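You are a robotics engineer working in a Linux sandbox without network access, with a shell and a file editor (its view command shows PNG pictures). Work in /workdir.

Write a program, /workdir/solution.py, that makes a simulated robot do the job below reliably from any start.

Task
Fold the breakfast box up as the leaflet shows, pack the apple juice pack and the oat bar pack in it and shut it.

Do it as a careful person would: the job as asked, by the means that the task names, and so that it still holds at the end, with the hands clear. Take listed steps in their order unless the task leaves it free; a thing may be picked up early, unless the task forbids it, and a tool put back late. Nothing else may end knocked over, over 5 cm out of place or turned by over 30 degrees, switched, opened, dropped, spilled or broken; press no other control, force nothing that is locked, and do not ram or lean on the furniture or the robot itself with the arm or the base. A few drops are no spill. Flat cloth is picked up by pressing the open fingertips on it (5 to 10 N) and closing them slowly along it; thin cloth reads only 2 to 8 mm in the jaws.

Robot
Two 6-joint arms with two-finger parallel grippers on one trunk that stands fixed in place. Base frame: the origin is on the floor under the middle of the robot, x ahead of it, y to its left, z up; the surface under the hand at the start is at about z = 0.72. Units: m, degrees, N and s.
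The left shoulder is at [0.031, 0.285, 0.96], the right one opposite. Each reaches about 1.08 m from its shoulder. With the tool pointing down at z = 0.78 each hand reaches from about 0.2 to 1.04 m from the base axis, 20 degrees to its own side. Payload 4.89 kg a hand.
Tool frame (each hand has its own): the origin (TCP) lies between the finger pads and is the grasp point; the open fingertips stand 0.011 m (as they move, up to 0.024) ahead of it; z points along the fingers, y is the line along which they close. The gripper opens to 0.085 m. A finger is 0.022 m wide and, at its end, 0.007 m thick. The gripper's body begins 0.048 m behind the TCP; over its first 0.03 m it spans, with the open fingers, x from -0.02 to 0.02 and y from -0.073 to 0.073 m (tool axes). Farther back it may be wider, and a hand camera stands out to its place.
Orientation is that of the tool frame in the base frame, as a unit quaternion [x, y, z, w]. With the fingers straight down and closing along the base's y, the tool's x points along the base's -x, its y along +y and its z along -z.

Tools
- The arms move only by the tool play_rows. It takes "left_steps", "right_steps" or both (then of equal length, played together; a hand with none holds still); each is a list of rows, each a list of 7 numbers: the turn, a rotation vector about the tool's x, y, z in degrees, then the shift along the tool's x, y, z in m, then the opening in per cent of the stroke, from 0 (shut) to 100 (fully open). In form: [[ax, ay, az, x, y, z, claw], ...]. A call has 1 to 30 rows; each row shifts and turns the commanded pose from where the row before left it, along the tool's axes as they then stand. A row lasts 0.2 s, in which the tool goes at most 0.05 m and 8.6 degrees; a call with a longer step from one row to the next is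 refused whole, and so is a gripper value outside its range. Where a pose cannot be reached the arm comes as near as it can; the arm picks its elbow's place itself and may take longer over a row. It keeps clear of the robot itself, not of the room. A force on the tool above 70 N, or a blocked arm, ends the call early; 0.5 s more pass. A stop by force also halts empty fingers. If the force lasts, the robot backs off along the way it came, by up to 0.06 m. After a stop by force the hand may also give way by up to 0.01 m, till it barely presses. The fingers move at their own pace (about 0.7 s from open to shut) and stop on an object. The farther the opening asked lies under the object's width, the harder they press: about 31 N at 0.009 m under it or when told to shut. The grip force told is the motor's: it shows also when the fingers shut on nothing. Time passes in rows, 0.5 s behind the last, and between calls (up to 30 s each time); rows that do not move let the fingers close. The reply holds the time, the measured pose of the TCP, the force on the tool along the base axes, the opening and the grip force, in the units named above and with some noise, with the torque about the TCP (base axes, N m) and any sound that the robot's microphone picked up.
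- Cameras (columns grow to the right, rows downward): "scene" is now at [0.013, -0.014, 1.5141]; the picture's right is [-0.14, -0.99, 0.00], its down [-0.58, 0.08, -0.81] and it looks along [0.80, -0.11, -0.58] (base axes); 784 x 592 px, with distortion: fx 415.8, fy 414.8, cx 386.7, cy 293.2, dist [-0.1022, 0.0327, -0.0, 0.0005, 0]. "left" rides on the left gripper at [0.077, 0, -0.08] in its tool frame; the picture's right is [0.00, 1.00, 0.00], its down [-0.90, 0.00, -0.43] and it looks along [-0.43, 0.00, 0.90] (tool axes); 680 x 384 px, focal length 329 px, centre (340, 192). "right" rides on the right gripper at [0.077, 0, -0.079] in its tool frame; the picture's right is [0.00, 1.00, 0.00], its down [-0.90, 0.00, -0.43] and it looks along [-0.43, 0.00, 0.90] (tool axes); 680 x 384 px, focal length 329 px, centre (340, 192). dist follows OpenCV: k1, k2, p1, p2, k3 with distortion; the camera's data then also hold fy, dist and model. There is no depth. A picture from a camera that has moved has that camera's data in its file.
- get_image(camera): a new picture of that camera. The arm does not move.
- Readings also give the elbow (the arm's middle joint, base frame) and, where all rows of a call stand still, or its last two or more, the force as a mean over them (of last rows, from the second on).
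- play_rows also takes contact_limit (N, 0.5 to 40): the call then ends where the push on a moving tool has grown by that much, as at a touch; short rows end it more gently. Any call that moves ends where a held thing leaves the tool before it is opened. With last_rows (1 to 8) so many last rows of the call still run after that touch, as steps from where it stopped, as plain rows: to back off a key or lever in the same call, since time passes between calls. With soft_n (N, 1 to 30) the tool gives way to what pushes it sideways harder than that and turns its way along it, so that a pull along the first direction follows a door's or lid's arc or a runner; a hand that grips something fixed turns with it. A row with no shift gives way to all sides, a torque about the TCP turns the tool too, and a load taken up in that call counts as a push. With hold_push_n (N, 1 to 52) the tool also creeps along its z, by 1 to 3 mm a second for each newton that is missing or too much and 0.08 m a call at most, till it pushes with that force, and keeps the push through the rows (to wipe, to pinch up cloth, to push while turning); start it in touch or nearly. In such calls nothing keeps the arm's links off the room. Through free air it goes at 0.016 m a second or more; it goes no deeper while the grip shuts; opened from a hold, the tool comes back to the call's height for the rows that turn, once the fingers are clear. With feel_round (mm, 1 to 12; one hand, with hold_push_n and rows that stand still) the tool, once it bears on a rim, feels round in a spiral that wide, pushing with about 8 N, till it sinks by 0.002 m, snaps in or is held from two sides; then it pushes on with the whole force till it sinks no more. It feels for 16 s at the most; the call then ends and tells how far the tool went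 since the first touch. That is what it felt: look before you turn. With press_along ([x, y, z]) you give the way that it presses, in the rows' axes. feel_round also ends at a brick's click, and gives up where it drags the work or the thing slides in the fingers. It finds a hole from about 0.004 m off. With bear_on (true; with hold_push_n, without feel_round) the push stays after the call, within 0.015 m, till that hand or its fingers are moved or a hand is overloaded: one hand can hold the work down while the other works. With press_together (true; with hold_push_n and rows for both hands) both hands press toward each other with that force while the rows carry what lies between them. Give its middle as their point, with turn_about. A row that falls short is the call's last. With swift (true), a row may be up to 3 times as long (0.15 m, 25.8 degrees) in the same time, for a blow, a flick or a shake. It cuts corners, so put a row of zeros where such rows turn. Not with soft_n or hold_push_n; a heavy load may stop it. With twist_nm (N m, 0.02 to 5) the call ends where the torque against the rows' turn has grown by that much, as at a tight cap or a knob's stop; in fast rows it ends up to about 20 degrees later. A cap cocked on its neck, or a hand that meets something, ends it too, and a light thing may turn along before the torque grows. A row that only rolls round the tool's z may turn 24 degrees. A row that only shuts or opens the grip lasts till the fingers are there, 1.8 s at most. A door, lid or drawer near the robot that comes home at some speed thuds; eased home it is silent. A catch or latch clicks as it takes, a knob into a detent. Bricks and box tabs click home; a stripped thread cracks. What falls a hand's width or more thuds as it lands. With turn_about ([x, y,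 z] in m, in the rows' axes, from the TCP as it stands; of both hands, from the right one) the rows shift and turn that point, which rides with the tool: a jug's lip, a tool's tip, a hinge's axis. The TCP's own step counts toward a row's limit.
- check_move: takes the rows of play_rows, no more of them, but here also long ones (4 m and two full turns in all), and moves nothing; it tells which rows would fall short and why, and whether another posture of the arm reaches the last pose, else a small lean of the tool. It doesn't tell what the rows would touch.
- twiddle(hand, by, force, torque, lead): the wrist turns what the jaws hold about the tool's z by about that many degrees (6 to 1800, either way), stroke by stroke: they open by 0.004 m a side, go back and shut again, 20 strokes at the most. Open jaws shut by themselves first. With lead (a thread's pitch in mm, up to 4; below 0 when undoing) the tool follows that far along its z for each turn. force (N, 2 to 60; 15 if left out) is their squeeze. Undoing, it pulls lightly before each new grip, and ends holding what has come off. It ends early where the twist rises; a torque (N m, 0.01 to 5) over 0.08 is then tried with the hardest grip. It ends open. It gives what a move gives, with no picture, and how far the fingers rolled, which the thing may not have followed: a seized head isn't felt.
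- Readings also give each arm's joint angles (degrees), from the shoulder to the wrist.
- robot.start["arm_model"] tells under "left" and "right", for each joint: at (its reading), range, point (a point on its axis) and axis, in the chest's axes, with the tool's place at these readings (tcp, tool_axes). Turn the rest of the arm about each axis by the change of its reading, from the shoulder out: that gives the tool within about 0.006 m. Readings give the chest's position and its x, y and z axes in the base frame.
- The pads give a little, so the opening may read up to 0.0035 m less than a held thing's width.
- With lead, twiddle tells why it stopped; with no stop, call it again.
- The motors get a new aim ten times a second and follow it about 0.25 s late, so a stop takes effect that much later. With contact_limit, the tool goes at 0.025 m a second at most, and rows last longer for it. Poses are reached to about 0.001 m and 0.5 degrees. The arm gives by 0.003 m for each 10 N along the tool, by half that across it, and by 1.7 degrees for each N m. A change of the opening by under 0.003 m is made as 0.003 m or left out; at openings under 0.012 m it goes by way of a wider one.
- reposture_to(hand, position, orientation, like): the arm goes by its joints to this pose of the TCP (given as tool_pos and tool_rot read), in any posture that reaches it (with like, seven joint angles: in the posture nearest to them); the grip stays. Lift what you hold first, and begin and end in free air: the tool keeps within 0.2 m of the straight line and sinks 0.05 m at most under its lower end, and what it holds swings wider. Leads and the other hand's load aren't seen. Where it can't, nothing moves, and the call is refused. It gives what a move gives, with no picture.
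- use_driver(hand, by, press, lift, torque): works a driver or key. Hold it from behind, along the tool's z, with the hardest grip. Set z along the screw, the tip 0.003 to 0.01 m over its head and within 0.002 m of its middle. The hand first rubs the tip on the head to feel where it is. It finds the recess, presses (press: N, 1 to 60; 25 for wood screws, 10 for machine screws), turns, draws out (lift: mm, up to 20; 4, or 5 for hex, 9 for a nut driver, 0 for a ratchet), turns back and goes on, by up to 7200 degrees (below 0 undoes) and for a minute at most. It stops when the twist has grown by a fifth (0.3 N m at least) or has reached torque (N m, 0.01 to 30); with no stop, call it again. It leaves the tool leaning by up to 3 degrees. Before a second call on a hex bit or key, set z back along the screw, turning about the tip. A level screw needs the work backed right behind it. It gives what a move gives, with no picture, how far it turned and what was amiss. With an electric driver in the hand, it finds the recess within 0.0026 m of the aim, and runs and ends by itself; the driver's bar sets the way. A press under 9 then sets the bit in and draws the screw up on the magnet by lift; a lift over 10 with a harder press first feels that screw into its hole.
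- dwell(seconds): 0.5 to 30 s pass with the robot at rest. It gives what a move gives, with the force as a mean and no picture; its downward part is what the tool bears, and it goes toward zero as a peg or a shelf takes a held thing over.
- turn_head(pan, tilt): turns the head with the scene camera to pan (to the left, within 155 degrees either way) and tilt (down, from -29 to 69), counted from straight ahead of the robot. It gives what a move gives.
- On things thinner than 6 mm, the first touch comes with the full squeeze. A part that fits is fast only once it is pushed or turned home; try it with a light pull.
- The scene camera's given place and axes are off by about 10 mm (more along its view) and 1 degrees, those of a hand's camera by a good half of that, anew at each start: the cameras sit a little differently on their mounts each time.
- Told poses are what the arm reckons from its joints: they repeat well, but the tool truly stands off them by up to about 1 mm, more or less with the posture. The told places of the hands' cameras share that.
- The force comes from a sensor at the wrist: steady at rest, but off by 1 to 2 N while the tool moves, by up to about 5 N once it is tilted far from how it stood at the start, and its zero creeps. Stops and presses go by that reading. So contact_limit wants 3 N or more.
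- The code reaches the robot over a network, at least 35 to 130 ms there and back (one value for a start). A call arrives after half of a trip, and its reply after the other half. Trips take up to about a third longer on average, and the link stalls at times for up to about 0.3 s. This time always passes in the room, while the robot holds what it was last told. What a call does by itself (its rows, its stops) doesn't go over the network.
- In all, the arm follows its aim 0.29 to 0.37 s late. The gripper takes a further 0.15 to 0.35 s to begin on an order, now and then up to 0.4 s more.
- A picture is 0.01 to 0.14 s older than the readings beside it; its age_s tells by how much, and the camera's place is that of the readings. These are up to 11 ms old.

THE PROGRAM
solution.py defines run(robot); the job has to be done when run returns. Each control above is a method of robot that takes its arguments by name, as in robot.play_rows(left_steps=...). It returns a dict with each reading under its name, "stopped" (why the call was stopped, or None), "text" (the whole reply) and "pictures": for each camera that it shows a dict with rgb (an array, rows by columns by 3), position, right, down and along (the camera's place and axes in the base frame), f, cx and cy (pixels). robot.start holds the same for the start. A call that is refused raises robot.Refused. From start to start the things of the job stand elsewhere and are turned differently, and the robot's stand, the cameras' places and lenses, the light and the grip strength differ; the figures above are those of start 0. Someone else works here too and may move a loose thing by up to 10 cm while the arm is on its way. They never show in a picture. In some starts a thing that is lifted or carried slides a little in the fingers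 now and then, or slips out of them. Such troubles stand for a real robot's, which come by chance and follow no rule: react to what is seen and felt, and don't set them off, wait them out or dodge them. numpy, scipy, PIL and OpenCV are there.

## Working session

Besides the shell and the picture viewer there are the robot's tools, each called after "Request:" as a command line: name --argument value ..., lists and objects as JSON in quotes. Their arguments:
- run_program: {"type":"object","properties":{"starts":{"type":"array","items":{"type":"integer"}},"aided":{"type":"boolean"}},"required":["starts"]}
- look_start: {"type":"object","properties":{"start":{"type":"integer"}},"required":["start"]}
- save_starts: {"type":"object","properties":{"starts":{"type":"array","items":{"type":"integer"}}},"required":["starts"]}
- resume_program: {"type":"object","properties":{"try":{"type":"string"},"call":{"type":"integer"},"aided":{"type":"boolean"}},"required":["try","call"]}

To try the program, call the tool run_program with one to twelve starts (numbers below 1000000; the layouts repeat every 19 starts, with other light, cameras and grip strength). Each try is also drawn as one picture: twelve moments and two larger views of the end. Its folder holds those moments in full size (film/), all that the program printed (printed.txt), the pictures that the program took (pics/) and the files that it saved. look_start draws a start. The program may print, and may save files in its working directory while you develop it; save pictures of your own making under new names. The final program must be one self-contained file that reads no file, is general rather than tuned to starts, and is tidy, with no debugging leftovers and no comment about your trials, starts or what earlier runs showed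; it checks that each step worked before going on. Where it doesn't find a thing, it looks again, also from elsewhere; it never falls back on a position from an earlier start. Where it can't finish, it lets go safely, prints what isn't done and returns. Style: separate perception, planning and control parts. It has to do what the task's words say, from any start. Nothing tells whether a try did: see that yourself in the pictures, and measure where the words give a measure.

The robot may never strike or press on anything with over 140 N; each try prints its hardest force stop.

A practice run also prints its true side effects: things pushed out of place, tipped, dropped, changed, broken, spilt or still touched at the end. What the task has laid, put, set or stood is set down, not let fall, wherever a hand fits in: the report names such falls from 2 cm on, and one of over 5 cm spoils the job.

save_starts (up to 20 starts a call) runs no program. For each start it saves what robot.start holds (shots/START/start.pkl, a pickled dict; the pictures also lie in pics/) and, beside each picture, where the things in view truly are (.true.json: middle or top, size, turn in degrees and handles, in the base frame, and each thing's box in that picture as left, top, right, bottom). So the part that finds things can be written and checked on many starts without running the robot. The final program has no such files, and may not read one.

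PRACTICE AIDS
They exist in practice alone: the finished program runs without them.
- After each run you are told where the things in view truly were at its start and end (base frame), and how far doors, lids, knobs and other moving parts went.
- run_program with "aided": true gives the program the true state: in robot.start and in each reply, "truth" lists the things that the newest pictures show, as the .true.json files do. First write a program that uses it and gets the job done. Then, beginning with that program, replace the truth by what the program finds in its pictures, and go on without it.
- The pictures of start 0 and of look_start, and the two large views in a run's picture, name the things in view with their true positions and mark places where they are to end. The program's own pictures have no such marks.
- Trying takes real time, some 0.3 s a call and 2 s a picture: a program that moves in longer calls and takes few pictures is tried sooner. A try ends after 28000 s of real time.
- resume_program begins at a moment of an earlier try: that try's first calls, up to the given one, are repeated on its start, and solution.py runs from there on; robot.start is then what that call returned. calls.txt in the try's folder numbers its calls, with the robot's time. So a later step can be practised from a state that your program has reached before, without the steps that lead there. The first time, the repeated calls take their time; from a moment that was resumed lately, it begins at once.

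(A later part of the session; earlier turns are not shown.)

View /workdir/tmp/tops.png

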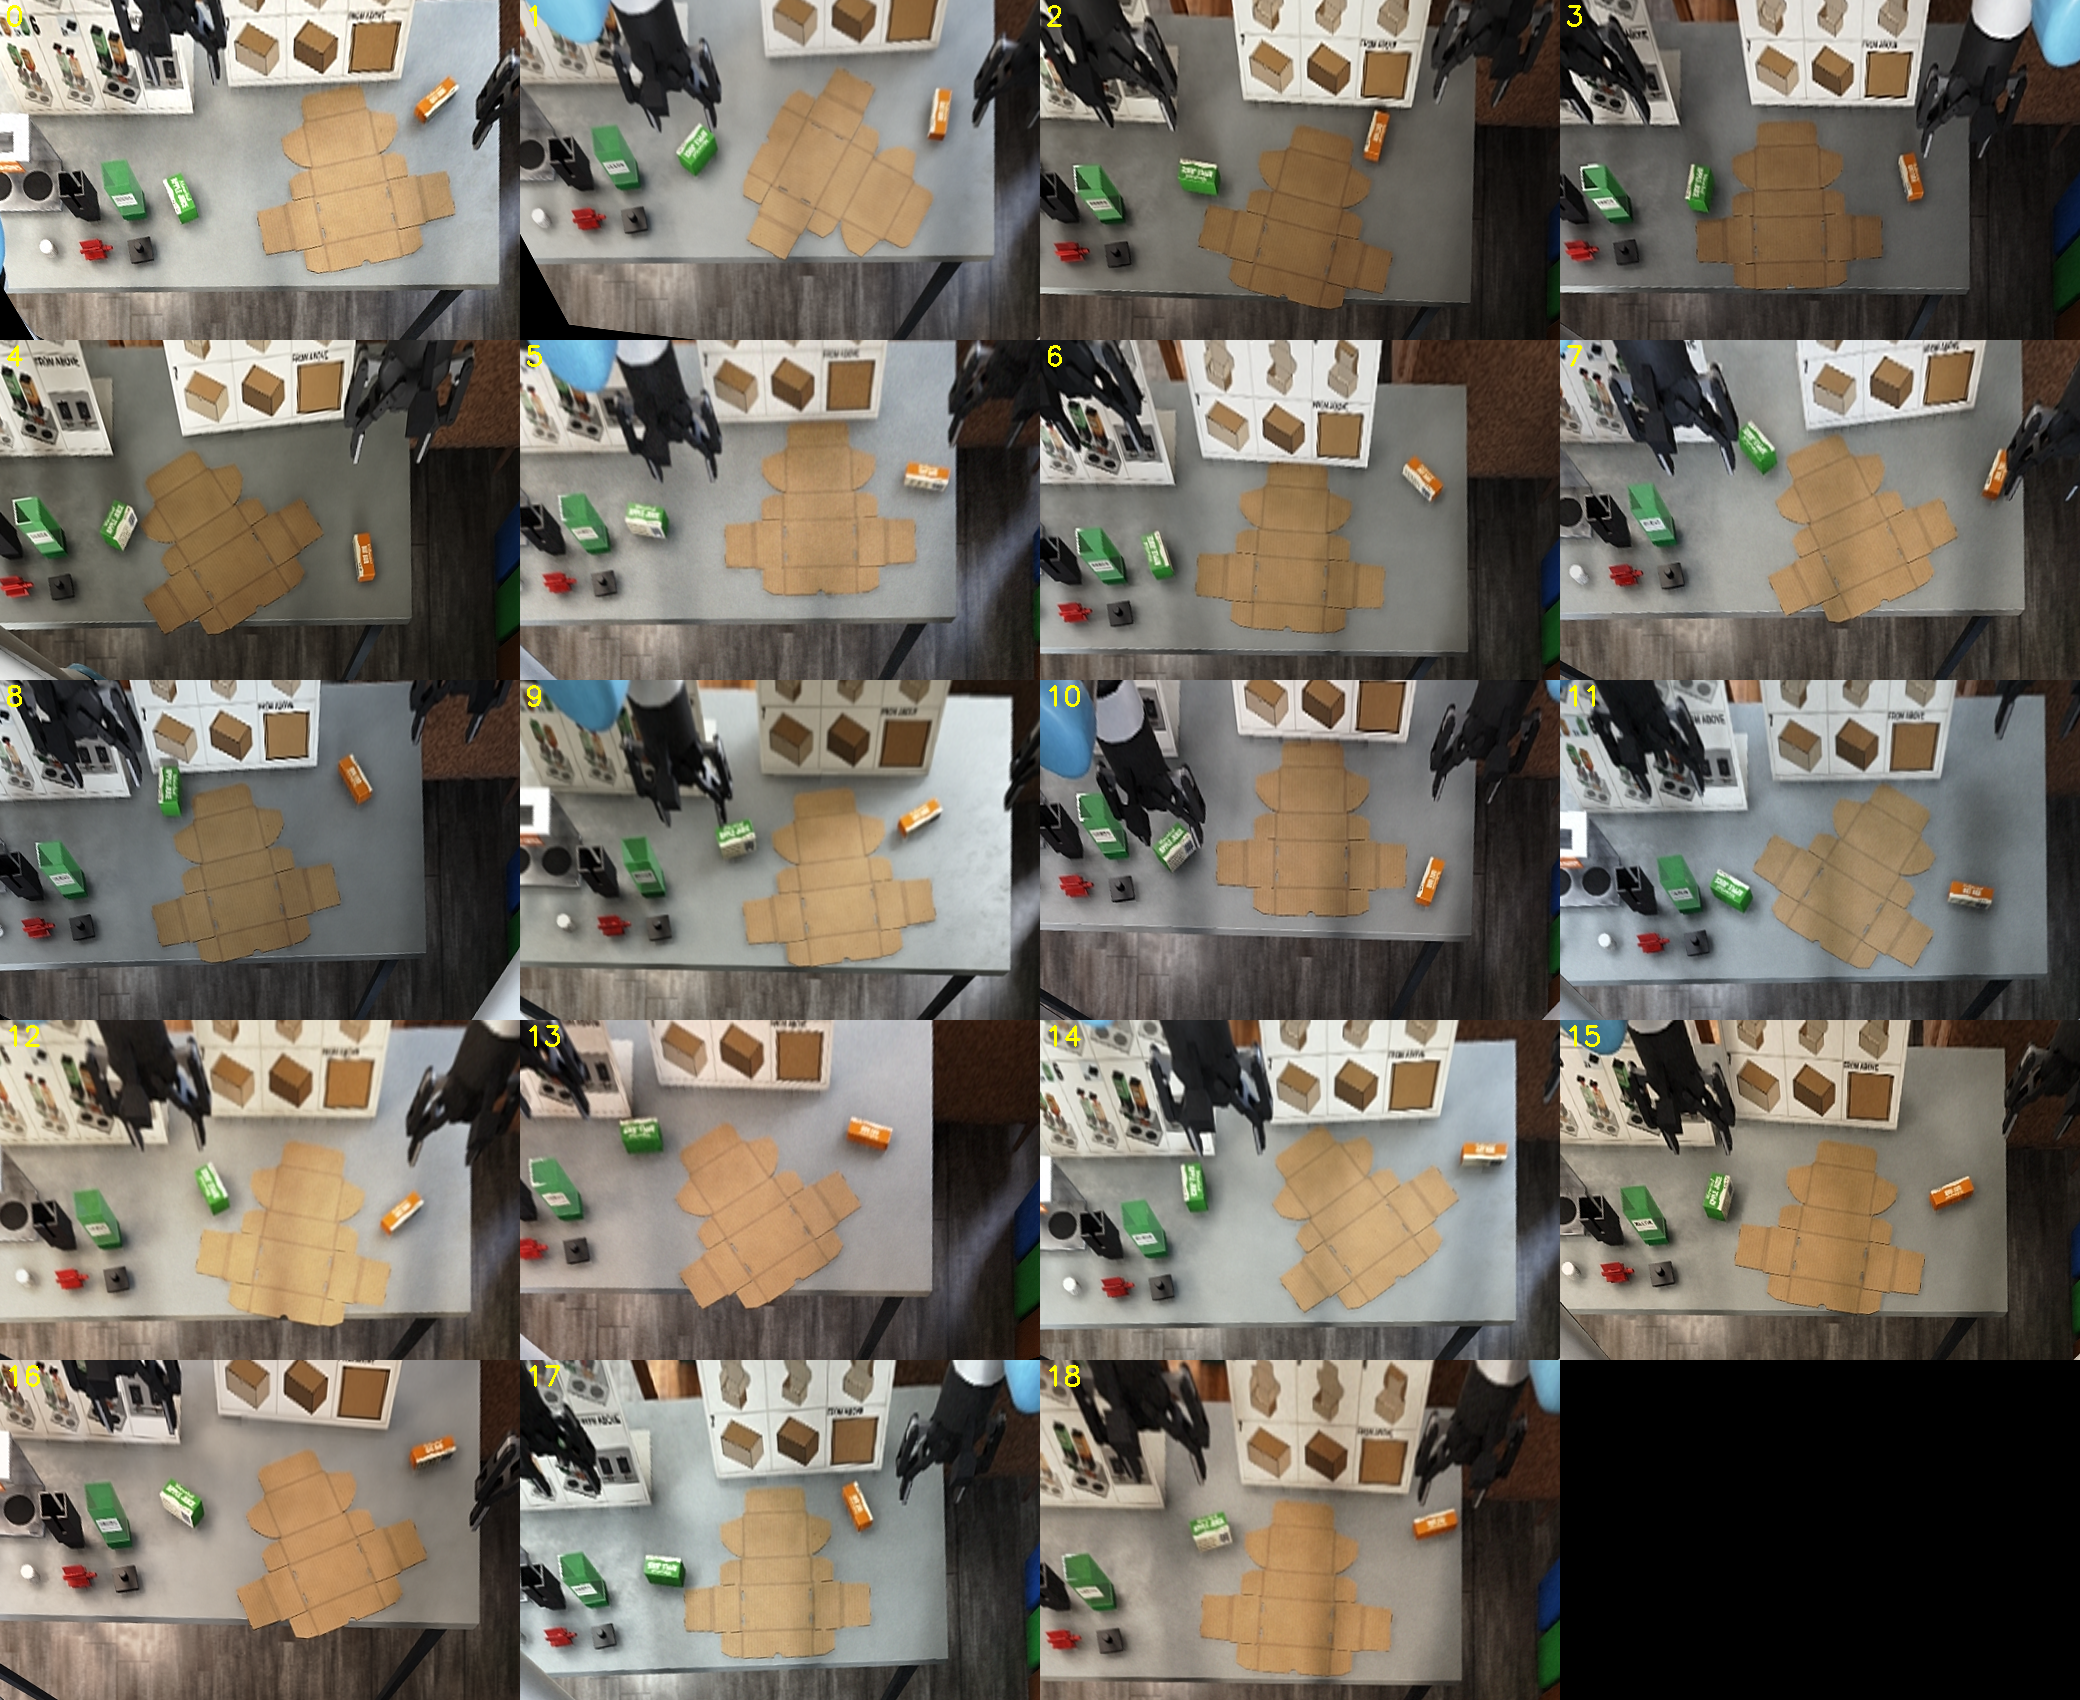

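```bash
cd /workdir && python3 -c "
import json,glob,numpy as np,collections
acc=collections.defaultdict(list)
for s in range(19):
  for cam in ['scene']:
    d=json.load(open(f'shots/{s}/pics/000_{cam}.true.json'))
    T={t['name']:t for t in d['things']}
    b=T['breakfast box']; c=np.array(b['centre'])
    # refine yaw from pivots
    a=np.radians(b['yaw'])
    if 'breakfast box left inner wall' in T and 'breakfast box right inner wall' in T:
        v=np.array(T['breakfast box right inner wall']['handles'][0])-T['breakfast box left inner wall']['handles'][0]
        a=np.arctan2(v[1],v[0])
    R=np.array([[np.cos(a),np.sin(a),0],[-np.sin(a),np.cos(a),0],[0,0,1]])
    for n,t in T.items():
        if 'pivot' in t:
            acc[n].append(np.r_[R@(t['centre']-c),R@(t['pivot']-c),R@t['axis'],R@(t['handles'][0]-c) if 'handles' in t else [0,0,0],t['shut_open']])
np.set_printoptions(precision=4,suppress=True,linewidth=200)
for n in sorted(acc): 
    m=np.mean(acc[n],0); print(n[14:].ljust(18),len(acc[n]),'c',m[:2],'piv',m[3:5],'ax',m[6:8].round(1),'h',m[9:11],m[12:])
"
cat > solution.py <<'EOF'
import numpy as np
from scipy.spatial.transform import Rotation as Rot
def run(robot):
    r=robot.start
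    def go(hand,pos,R):
        r=robot.reposture_to(hand=hand,position=list(map(float,pos)),orientation=list(map(float,Rot.from_matrix(R).as_quat())))
        print(r['text']); return r
    down=np.diag([-1.,1,-1])
    def ry(a): return Rot.from_euler('y',a,degrees=True).as_matrix()
    def rz(a): return Rot.from_euler('z',a,degrees=True).as_matrix()
    go('left',[0.55,0.35,1.05],down)
    go('right',[0.80,-0.15,0.90],ry(-45)@down)
    robot.get_image(camera='right')
    go('right',[0.88,-0.15,0.88],ry(-45)@down)
    robot.get_image(camera='right')
    go('right',[0.88,-0.15,0.96],ry(-45)@down)
    robot.get_image(camera='right')
    go('right',[0.70,-0.177,0.93],ry(20)@down)
    robot.get_image(camera='right')
    go('right',[0.68,-0.177,0.80],down)
    robot.get_image(camera='right')
    robot.turn_head(pan=0,tilt=50)
    robot.get_image(camera='scene')
EOF
```

```text
back wall          3 c [0.0005 0.0936] piv [0.0003 0.0591] ax [ 1. -0.] h [0. 0.] [90.  0.]
front wall         15 c [-0.     -0.0933] piv [-0.0001 -0.0591] ax [-1.  0.] h [0. 0.] [90.  0.]
left back ear      14 c [-0.1163  0.0923] piv [-0.0899  0.0942] ax [0. 1.] h [-0.1368  0.0882] [90.  0.]
left front ear     14 c [-0.1164 -0.0921] piv [-0.0899 -0.0942] ax [0. 1.] h [-0.1368 -0.0883] [90.  0.]
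left inner wall    17 c [-0.2031 -0.    ] piv [-0.1691 -0.    ] ax [0. 1.] h [-0.2293  0.0002] [90.  0.]
left lid wing      8 c [-0.1076  0.1858] piv [-0.0817  0.1838] ax [0. 1.] h [-0.1335  0.1973] [90.  0.]
left outer wall    17 c [-0.128   0.0001] piv [-0.0933  0.0001] ax [0. 1.] h [0. 0.] [90.  0.]
left wall top      17 c [-0.1659 -0.    ] piv [-0.1623  0.0001] ax [0. 1.] h [0. 0.] [90.  0.]
lid                2 c [0.0003 0.1855] piv [0.0002 0.1278] ax [ 1. -0.] h [0. 0.] [90.  0.]
right back ear     11 c [0.1166 0.0919] piv [0.0899 0.0941] ax [-0. -1.] h [0.137  0.0879] [90.  0.]
right front ear    13 c [ 0.1161 -0.0922] piv [ 0.0897 -0.0944] ax [-0. -1.] h [ 0.1367 -0.0883] [90.  0.]
right inner wall   16 c [ 0.2032 -0.0002] piv [ 0.1692 -0.0001] ax [-0. -1.] h [ 0.2293 -0.0001] [90.  0.]
right lid wing     4 c [0.1078 0.1855] piv [0.0821 0.1834] ax [-0. -1.] h [0.1342 0.1969] [90.  0.]
right outer wall   15 c [ 0.1279 -0.0001] piv [ 0.0931 -0.0002] ax [-0. -1.] h [0. 0.] [90.  0.]
right wall top     17 c [ 0.1658 -0.0001] piv [ 0.1624 -0.0002] ax [-0. -1.] h [0. 0.] [90.  0.]
tuck flap          1 c [0.0008 0.2734] piv [0.0002 0.2425] ax [ 1. -0.] h [0.0006 0.2971] [90.  0.]
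```

Request:
run_program --starts '[0]' --aided true

```text
start 0: the program ran to its end; ended at 12 s after 13 calls; force stops 0; side effects: none; picture: runs/002_start0/film.png
truly, at the start (base frame, m): breakfast box middle [0.676, -0.177, 0.721], turned -78.0 degrees; apple juice pack middle [0.702, 0.247, 0.736], turned -157.0 degrees; breakfast box inside top [0.68, -0.176, 0.723], turned -78.0 degrees; oat bar pack middle [0.939, -0.37, 0.729], turned -48.0 degrees; breakfast box right front ear middle [0.609, -0.309, 0.721], turned to -0.0 degrees (shut 90.0, open 0.0); breakfast box left inner wall middle [0.635, 0.022, 0.721], turned to 0.0 degrees (shut 90.0, open 0.0); green hopper middle [0.69, 0.365, 0.767], turned -83.0 degrees; breakfast box right outer wall middle [0.701, -0.302, 0.721], turned to -0.0 degrees (shut 90.0, open 0.0); breakfast box right wall top middle [0.709, -0.339, 0.721], turned to 0.0 degrees (shut 90.0, open 0.0); breakfast box front wall middle [0.584, -0.195, 0.721], turned to 0.0 degrees (shut 90.0, open 0.0); breakfast box left wall top middle [0.643, -0.014, 0.721], turned to 0.0 degrees (shut 90.0, open 0.0); breakfast box right inner wall middle [0.716, -0.376, 0.721], turned to 0.0 degrees (shut 90.0, open 0.0); breakfast box left outer wall middle [0.65, -0.051, 0.721], turned to -0.0 degrees (shut 90.0, open 0.0); hopper lid middle [0.585, 0.35, 0.733], turned -80.0 degrees; breakfast box left back ear middle [0.743, -0.044, 0.721], turned to 0.0 degrees (shut 90.0, open 0.0); breakfast box left lid wing middle [0.836, -0.034, 0.721], turned to 0.0 degrees (shut 90.0, open 0.0)
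truly, at the end (base frame, m): breakfast box middle [0.676, -0.177, 0.721], turned -78.0 degrees; apple juice pack middle [0.702, 0.247, 0.736], turned -157.0 degrees; breakfast box inside top [0.68, -0.176, 0.723], turned -78.0 degrees; oat bar pack middle [0.939, -0.37, 0.729], turned -48.0 degrees; breakfast box back wall middle [0.768, -0.158, 0.721], turned to -0.0 degrees (shut 90.0, open 0.0); breakfast box front wall middle [0.584, -0.195, 0.721], turned to 0.0 degrees (shut 90.0, open 0.0); breakfast box right outer wall middle [0.701, -0.302, 0.721], turned to -0.0 degrees (shut 90.0, open 0.0); breakfast box left outer wall middle [0.65, -0.051, 0.721], turned to -0.0 degrees (shut 90.0, open 0.0); breakfast box right back ear middle [0.789, -0.272, 0.721], turned to 0.0 degrees (shut 90.0, open 0.0); breakfast box left back ear middle [0.743, -0.044, 0.721], turned to 0.0 degrees (shut 90.0, open 0.0); breakfast box right front ear middle [0.609, -0.309, 0.721], turned to -0.0 degrees (shut 90.0, open 0.0); breakfast box left front ear middle [0.562, -0.081, 0.721], turned to -0.0 degrees (shut 90.0, open 0.0); breakfast box right wall top middle [0.709, -0.339, 0.721], turned to 0.0 degrees (shut 90.0, open 0.0); breakfast box left wall top middle [0.643, -0.014, 0.721], turned to 0.0 degrees (shut 90.0, open 0.0); breakfast box lid middle [0.858, -0.14, 0.721], turned to -0.0 degrees (shut 90.0, open 0.0); breakfast box right inner wall middle [0.716, -0.376, 0.721], turned to 0.0 degrees (shut 90.0, open 0.0)
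truly, parts that move: breakfast box right front ear turns from 90 (shut) to 0 (open) degrees: -0 at the start, -0 to -0 on the way, -0 at the end; breakfast box left inner wall turns from 90 (shut) to 0 (open) degrees: 0 at the start, 0 to 0 on the way, 0 at the end; breakfast box right outer wall turns from 90 (shut) to 0 (open) degrees: -0 at the start, -0 to -0 on the way, -0 at the end; breakfast box right wall top turns from 90 (shut) to 0 (open) degrees: 0 at the start, 0 to 0 on the way, 0 at the end; breakfast box front wall turns from 90 (shut) to 0 (open) degrees: 0 at the start, 0 to 0 on the way, 0 at the end; breakfast box left wall top turns from 90 (shut) to 0 (open) degrees: 0 at the start, 0 to 0 on the way, 0 at the end; breakfast box right inner wall turns from 90 (shut) to 0 (open) degrees: 0 at the start, 0 to 0 on the way, 0 at the end; breakfast box left outer wall turns from 90 (shut) to 0 (open) degrees: -0 at the start, -0 to -0 on the way, -0 at the end
0.03, -0.68, 0.03]
right_width: 0.0851
right_gripper_force: 0.1
right_joint angles: [11.7, 49.3, 0.0, 81.5, 175.1, 98.3, 8.1]
right_elbow: [0.3741, -0.3482, 1.2369]
chest position: [0.0, -0.0002, 0.9599]
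chest axes: [[1.0, 0.0, -0.0001], [0.0, 1.0, 0.0], [0.0001, 0.0, 1.0]]
head pan, tilt: [-8.0, 35.6]
t: 6.0
left_tool_pos: [0.5498, 0.3502, 1.05]
left_tool_rot: [0.0, 1.0, 0.0, 0.0]
left_wrist_force: [0.7, -0.8, -0.1]
left_moment: [0.11, 0.11, 0.01]
left_width: 0.0851
left_gripper_force: 0.2
left_joint angles: [-7.6, -0.6, 0.0, 104.3, 103.7, 90.0, -7.6]
left_elbow: [0.0569, 0.4118, 1.3849]
right_tool_pos: [0.8796, -0.1497, 0.9608]
right_tool_rot: [-0.001, 0.924, -0.002, 0.383]
right_wrist_force: [-3.2, -0.5, -3.3]
right_moment: [0.07, -0.7, 0.06]
right_width: 0.0851
right_gripper_force: 0.1
right_joint angles: [11.7, 42.7, 0.0, 79.9, 167.0, 98.3, 8.1]
right_elbow: [0.341, -0.3552, 1.2728]
chest position: [-0.0002, -0.0002, 0.9599]
chest axes: [[1.0, 0.0, 0.0001], [0.0, 1.0, 0.0], [-0.0001, 0.0, 1.0]]
head pan, tilt: [-8.0, 35.6]
t: 8.6
left_tool_pos: [0.55, 0.3501, 1.0499]
left_tool_rot: [0.0, 1.0, 0.0, 0.0]
left_wrist_force: [0.9, -0.9, -0.1]
left_moment: [0.13, 0.14, 0.0]
left_width: 0.0851
left_gripper_force: 0.1
left_joint angles: [-7.6, -0.6, 0.0, 104.3, 103.7, 90.0, -7.6]
left_elbow: [0.0569, 0.4118, 1.3849]
right_tool_pos: [0.6998, -0.1774, 0.9303]
right_tool_rot: [0.0, 0.985, -0.002, -0.173]
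right_wrist_force: [2.4, 0.4, 2.5]
right_moment: [-0.03, 0.24, 0.01]
right_width: 0.0851
right_gripper_force: 0.1
right_joint angles: [8.5, 40.4, 0.0, 63.3, 83.9, 87.3, 8.0]
right_elbow: [0.3311, -0.3721, 1.2842]
chest position: [-0.0001, -0.0002, 0.9599]
chest axes: [[1.0, 0.0, 0.0], [0.0, 1.0, 0.0], [0.0, 0.0, 1.0]]
head pan, tilt: [-8.0, 35.6]
t: 10.5
left_tool_pos: [0.5499, 0.3501, 1.05]
left_tool_rot: [0.0, 1.0, 0.0, 0.0]
left_wrist_force: [1.2, -0.8, -0.1]
left_moment: [0.12, 0.16, 0.01]
left_width: 0.0851
left_gripper_force: 0.1
left_joint angles: [-7.6, -0.6, 0.0, 104.3, 103.7, 90.0, -7.6]
left_elbow: [0.0569, 0.4118, 1.3849]
right_tool_pos: [0.6803, -0.1774, 0.8005]
right_tool_rot: [0.001, 1.0, 0.001, -0.001]
right_wrist_force: [0.5, 0.8, 1.2]
right_moment: [-0.13, 0.08, 0.01]
right_width: 0.0851
right_gripper_force: 0.0
right_joint angles: [9.7, 37.1, 0.0, 93.8, 130.9, 89.9, 9.8]
right_elbow: [0.3109, -0.3699, 1.2991]
chest position: [-0.0001, -0.0002, 0.9599]
chest axes: [[1.0, 0.0, 0.0], [0.0, 1.0, 0.0], [0.0, 0.0, 1.0]]
head pan, tilt: [-8.0, 35.6]
```

```bash
cd /workdir && ls -R runs/002_start0; cat runs/002_start0/calls.txt
```

```text
runs/002_start0:
calls.txt
film
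film.png
pics
printed.txt
solution.py

runs/002_start0/film:
00_0s.png
01_0s.png
02_6s.png
03_6s.png
04_6s.png
05_12s.png
06_12s.png
07_12s.png
08_12s.png
09_12s.png
10_12s.png
11_12s.png

runs/002_start0/pics:
000_left.json
000_left.png
000_right.json
000_right.png
000_scene.json
000_scene.png
003_right.json
003_right.png
005_right.json
005_right.png
008_right.json
008_right.png
010_right.json
010_right.png
012_right.json
012_right.png
015_scene.json
015_scene.png
1 1.4 s reposture_to
2 3.7 s reposture_to
3 3.7 s get_image
4 4.9 s reposture_to
5 5.0 s get_image
6 6.0 s reposture_to
7 6.1 s get_image
8 8.6 s reposture_to
9 8.7 s get_image
10 10.5 s reposture_to
11 10.5 s get_image
12 11.8 s turn_head
13 11.8 s get_image
```

```bash
cd /workdir && python3 -c "
from PIL import Image
for n in ['003','005','008','010','012']:
    im=Image.open(f'runs/002_start0/pics/{n}_right.png'); im.resize((1700,960),Image.LANCZOS).save(f'tmp/{n}.png')
"
```

```text
(no output)
```

View /workdir/tmp/008.png

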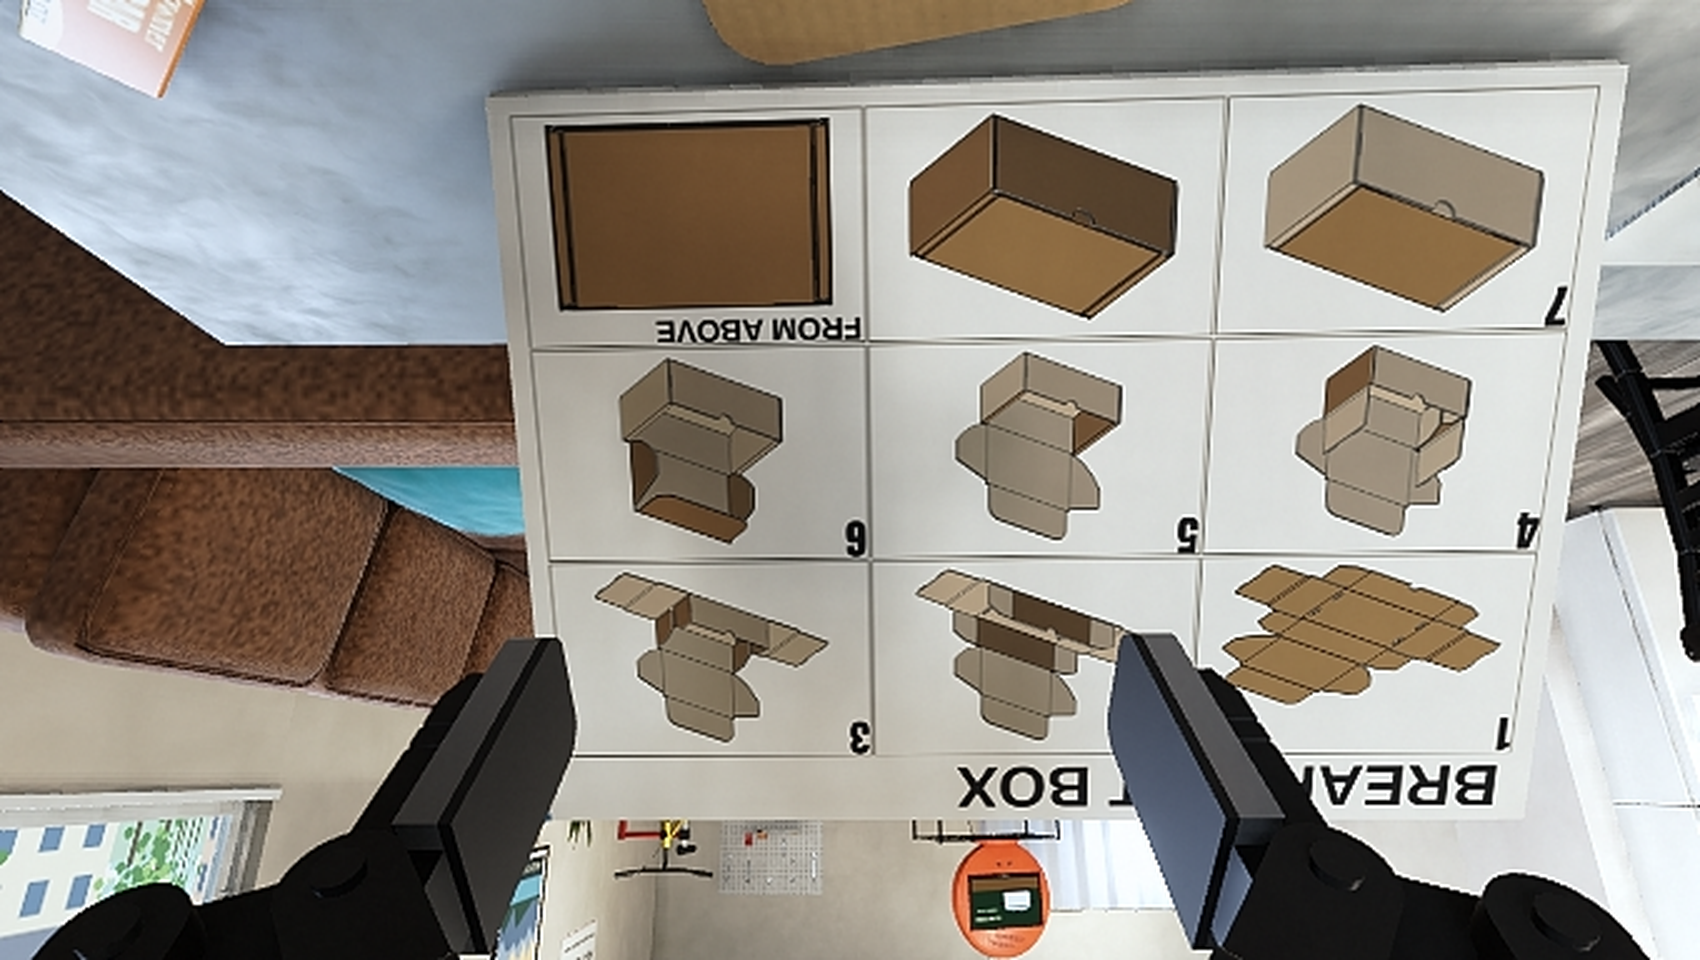

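View /workdir/tmp/010.png

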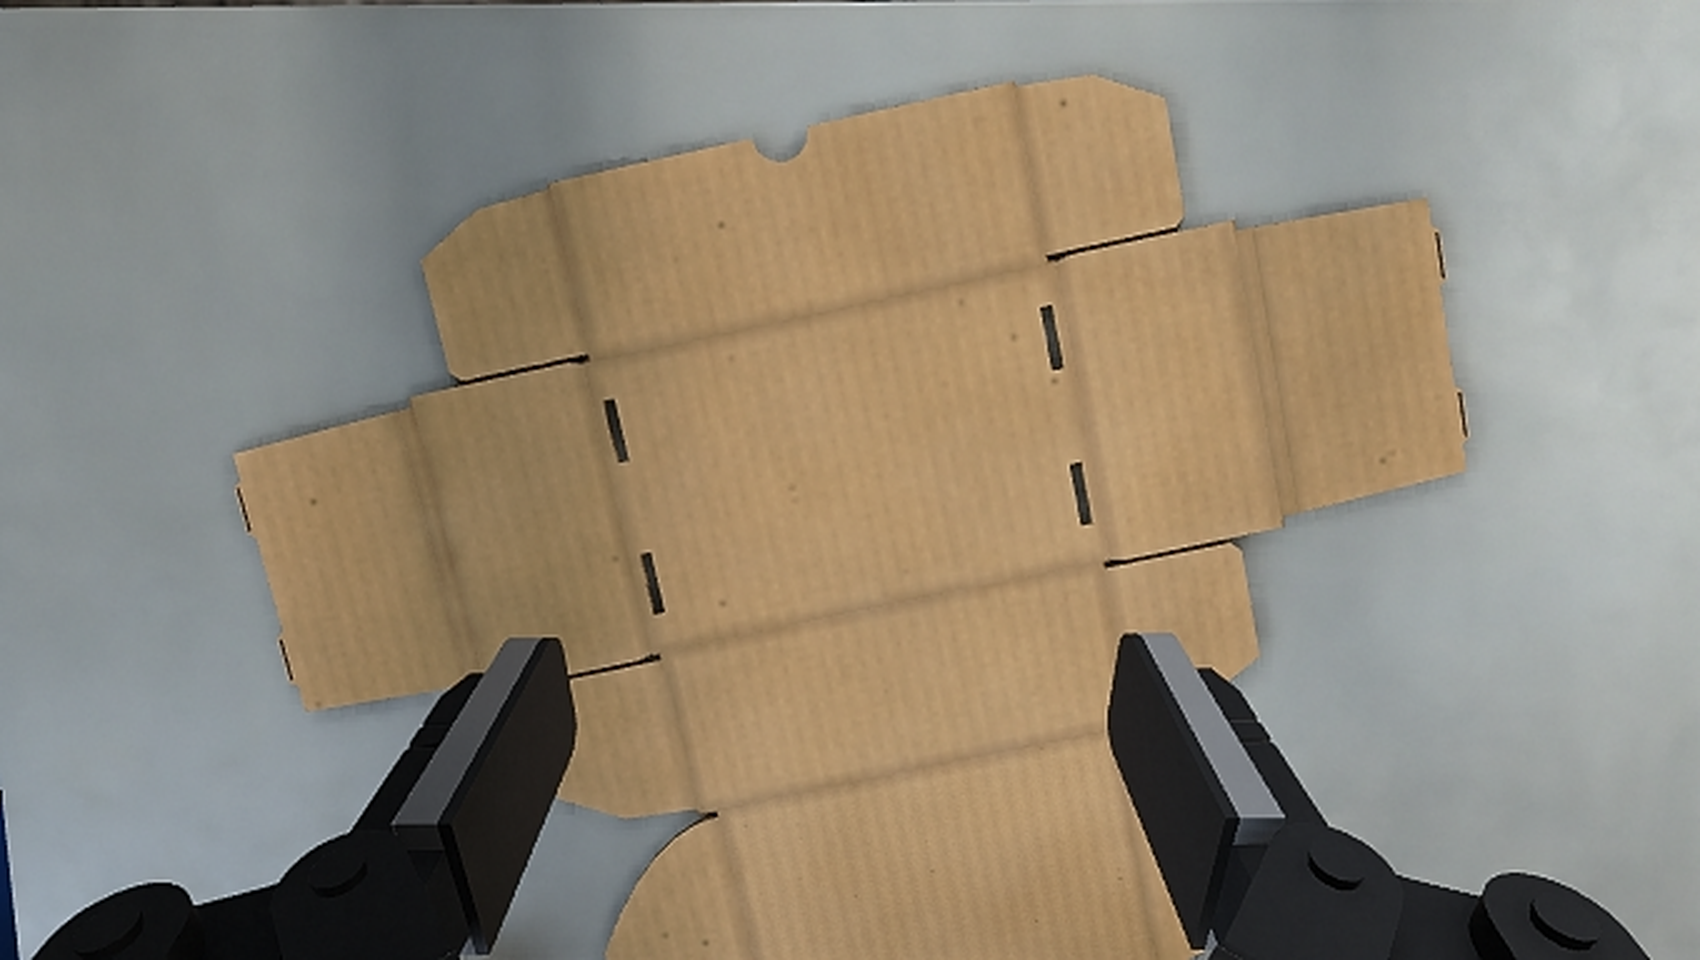

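```bash
cd /workdir && python3 -c "
from PIL import Image
a=Image.open('runs/002_start0/pics/008_right.png').rotate(180).crop((20,50,500,370)).resize((1680,1120),Image.LANCZOS)
a.save('tmp/leaf.png')
"
```

```text
(no output)
```

View /workdir/tmp/leaf.png

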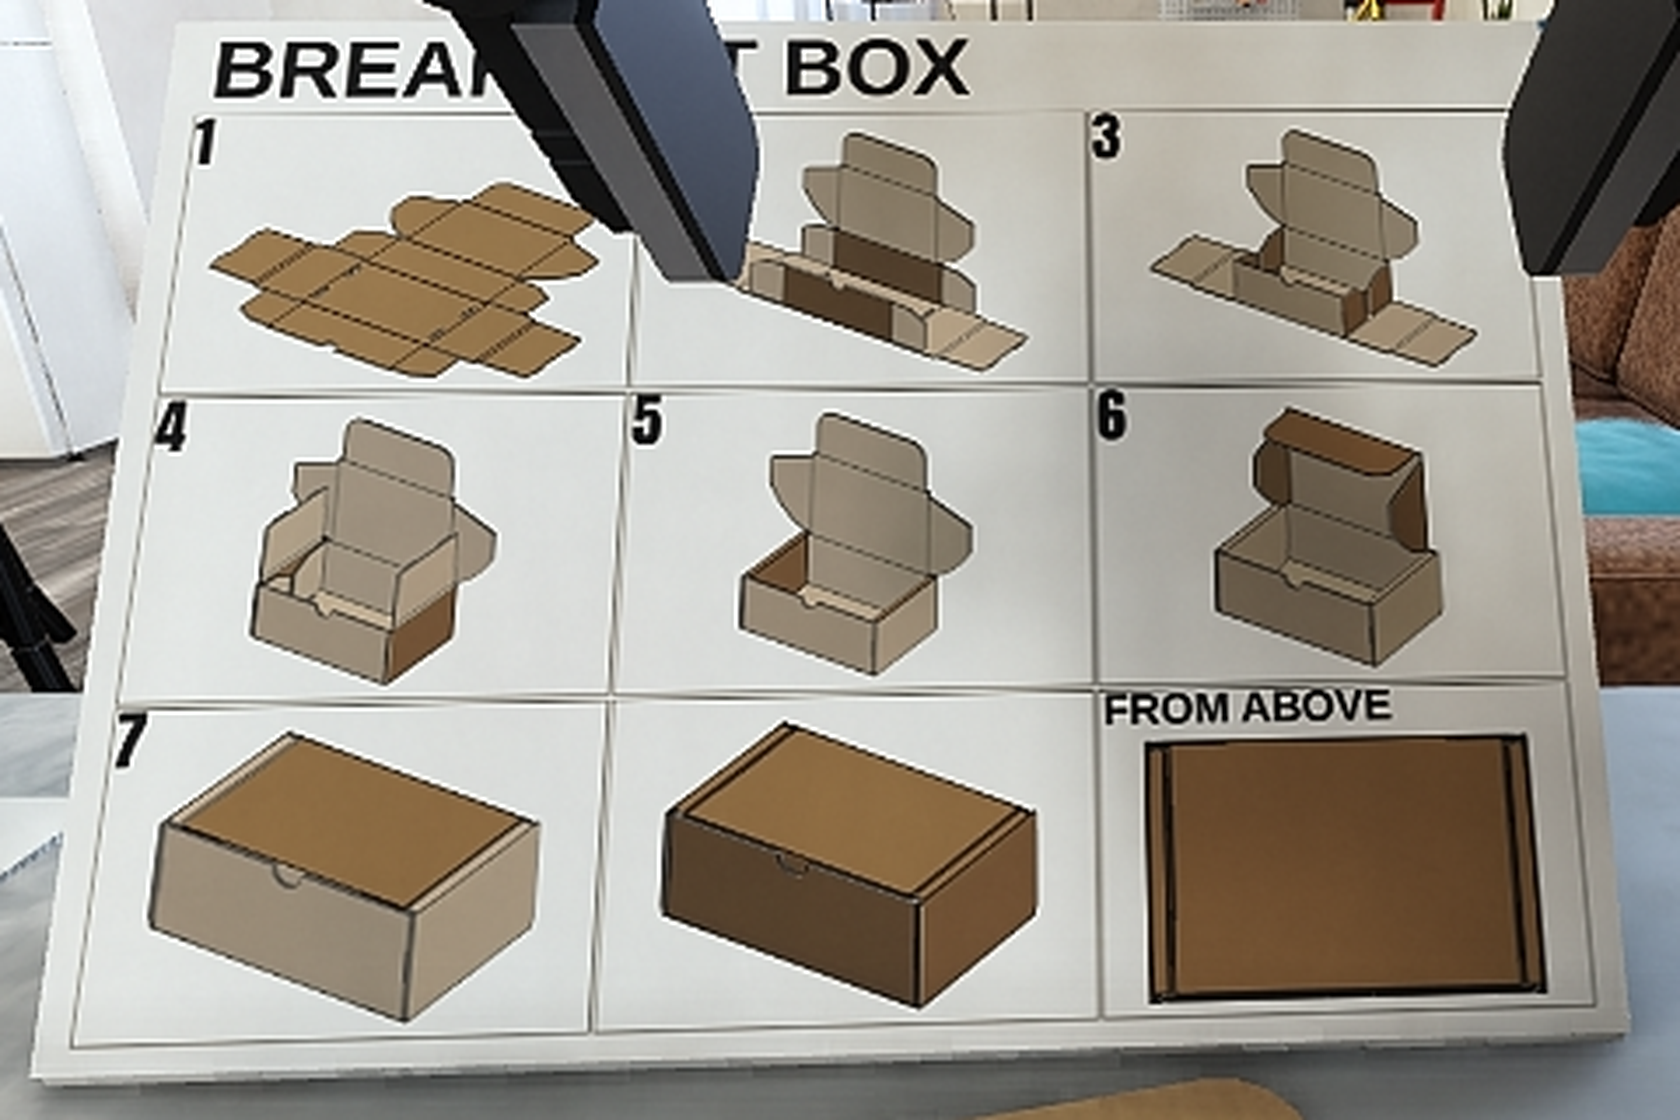

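View /workdir/runs/002_start0/film.png

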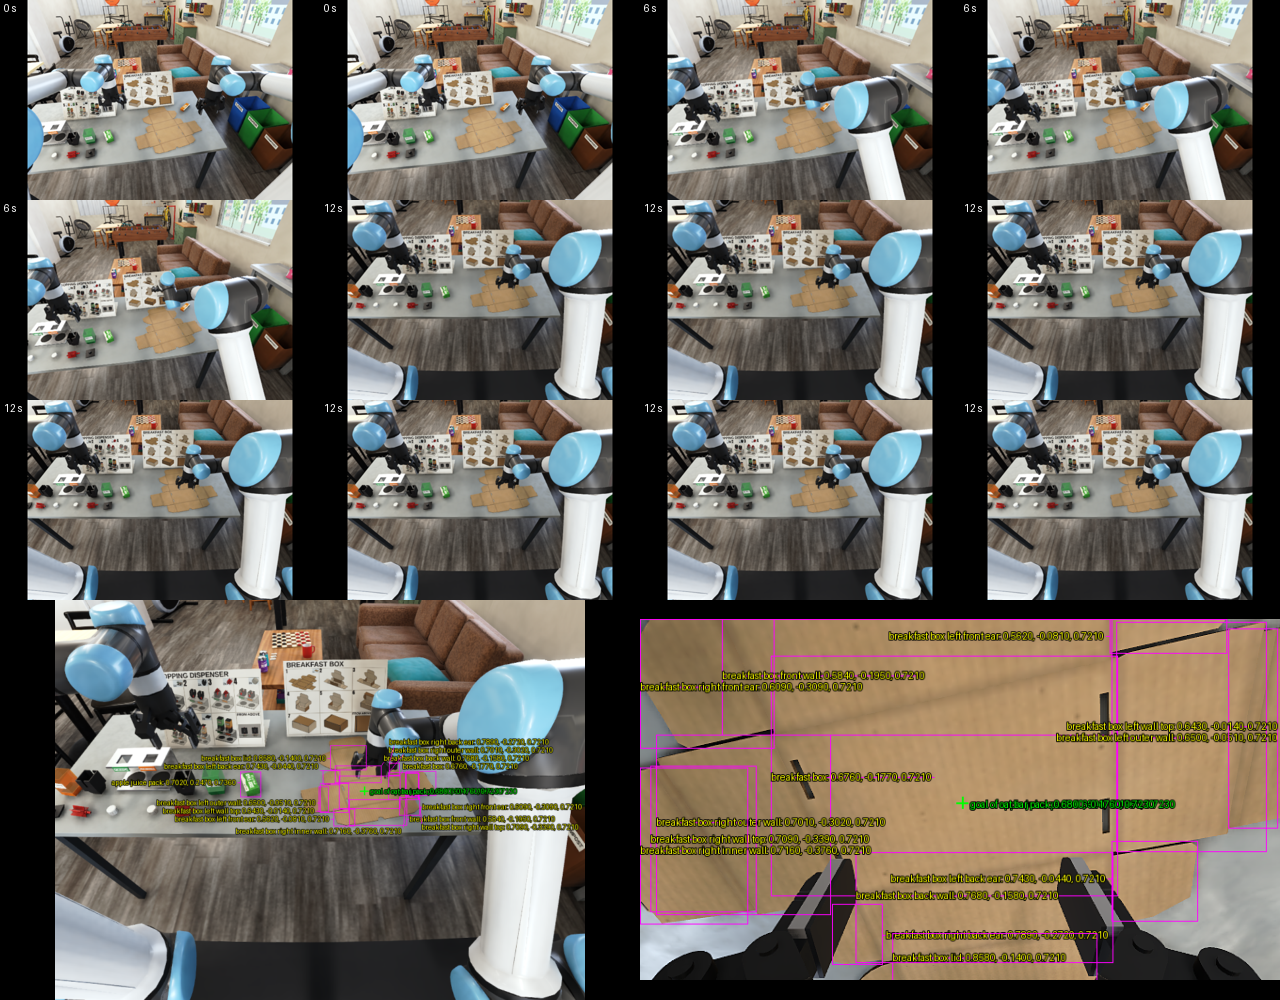

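```bash
cd /workdir && mkdir -p dev && cat > dev/lib.py <<'EOF'
import numpy as np, time, os, sys
from scipy.spatial.transform import Rotation as Rot
np.set_printoptions(precision=4,suppress=True,linewidth=200)
def rx(a): return Rot.from_euler('x',a,degrees=True).as_matrix()
def ry(a): return Rot.from_euler('y',a,degrees=True).as_matrix()
def rz(a): return Rot.from_euler('z',a,degrees=True).as_matrix()
DOWN=np.diag([-1.,1,-1])
A=lambda *x: np.array(x,float)
class Ctl:
    def __init__(s,robot):
        s.robot=robot; s.last=robot.start; s.cmd={}; s.claw={}
        for h in ('left','right'):
            s.sync(h); s.claw[h]=float(np.clip(s.last[h+'_width']/0.085*100,0,100))
            if s.claw[h]<2: s.claw[h]=0.
            if s.claw[h]>98: s.claw[h]=100.
    def meas(s,h): return np.array(s.last[h+'_tool_pos']),Rot.from_quat(s.last[h+'_tool_rot']).as_matrix()
    def sync(s,h): s.cmd[h]=s.meas(h)
    def rows(s,h,poses):
        p,R=s.cmd[h]; out=[]
        for q,Q,c in poses:
            out.append([*map(float,Rot.from_matrix(R.T@Q).as_rotvec(degrees=True)),*map(float,R.T@(q-p)),float(c)])
            p,R=q,Q
        return out
    def play(s,paths,**kw):
        n=max(len(v) for v in paths.values())
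        paths={h:v+[v[-1]]*(n-len(v)) for h,v in paths.items()}
        for i in range(0,n,30):
            a={h+'_steps':s.rows(h,v[i:i+30]) for h,v in paths.items()}
            s.last=s.robot.play_rows(**a,**kw)
            for h,v in paths.items():
                q,Q,c=v[i:i+30][-1]; s.cmd[h]=(q,Q); s.claw[h]=c
            if s.last['stopped']:
                print('  STOP',s.last['stopped'])
                for h in paths: s.sync(h)
                return False
        return True
    def line(s,h,q,Q=None,claw=None,step=0.04,rstep=8,start=None,n=None):
        p,R=start or s.cmd[h]; Q=R if Q is None else Q; q=np.array(q,float)
        c=s.claw[h] if claw is None else claw
        w=Rot.from_matrix(R.T@Q).as_rotvec()
        n=n or max(1,int(np.ceil(max(np.linalg.norm(q-p)/step,np.degrees(np.linalg.norm(w))/rstep))))
        return [(p+(q-p)*t,R@Rot.from_rotvec(w*t).as_matrix(),c) for t in np.arange(1,n+1)/n]
    def go(s,h,q,Q=None,claw=None,step=0.04,rstep=8,**kw):
        return s.play({h:s.line(h,q,Q,claw,step,rstep)},**kw)
    def show(s,h,tag=''):
        p,R=s.meas(h); q,Q=s.cmd[h]
        print(f"{tag} t={s.last['t']} {h} p={p} err={(p-q)*1000} rot={np.degrees(Rot.from_matrix(R@Q.T).magnitude()):.1f} F={s.last[h+'_wrist_force']} w={s.last[h+'_width']} j={s.last[h+'_joint angles']}")
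def truth(r):
    return {t['name'].replace('breakfast box ',''):t for t in r['truth']} if isinstance(r.get('truth'),list) else {t['name'].replace('breakfast box ',''):t for t in r['truth']['things']}
def angles(r):
    return {k:t['now'] for k,t in truth(r).items() if 'now' in t}
EOF
cat > solution.py <<'EOF'
import sys,os,time
print(os.getcwd(), os.listdir('.'))
sys.path.insert(0,'/workdir/dev')
from lib import *
def run(robot):
    c=Ctl(robot)
    print(robot.start.keys()); print(robot.start['truth'][:2])
    t0=time.time()
    c.go('left',[0.6,0.054,0.80],DOWN,claw=0); c.show('left'); print(c.last.keys(), c.last.get('pictures',{}).keys(), 'truth' in c.last, time.time()-t0)
    print(c.last['text'])
    c.go('left',[0.6,0.054,0.755],DOWN); c.show('left')
    c.go('left',[0.6,0.054,0.735],DOWN,step=0.002,contact_limit=4); c.show('left'); print(c.last['text'])
    for i in range(4):
        c.go('left',c.cmd['left'][0]+[0,0,-0.001]); c.show('left')
    c.last=robot.dwell(seconds=1); c.show('left')
    c.go('right',[0.6,-0.3,0.78],DOWN,claw=0); c.show('right')
    c.go('right',[0.6,-0.3,0.735],DOWN,step=0.002,contact_limit=4); c.show('right')
    for i in range(4):
        c.go('right',c.cmd['right'][0]+[0,0,-0.001]); c.show('right')
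    for i in range(8):
        c.go('right',c.cmd['right'][0]+[0,0,0.001]); c.show('right')
    c.go('right',[0.6,-0.3,0.78],DOWN,claw=100); c.show('right')
    c.go('right',[0.6,-0.3,0.72],DOWN,step=0.002,contact_limit=4); c.show('right')
    for i in range(3):
        c.go('right',c.cmd['right'][0]+[0,0,-0.001]); c.show('right')
    # view left gripper from the right camera
    c.go('right',[0.6,-0.3,0.9],DOWN); 
    c.go('right',[0.6,-0.12,0.82],rx(60)@rz(-90)@DOWN); c.show('right')
    print(robot.get_image(camera='right').keys())
    print(time.time()-t0)
EOF
```

```text
(no output)
```

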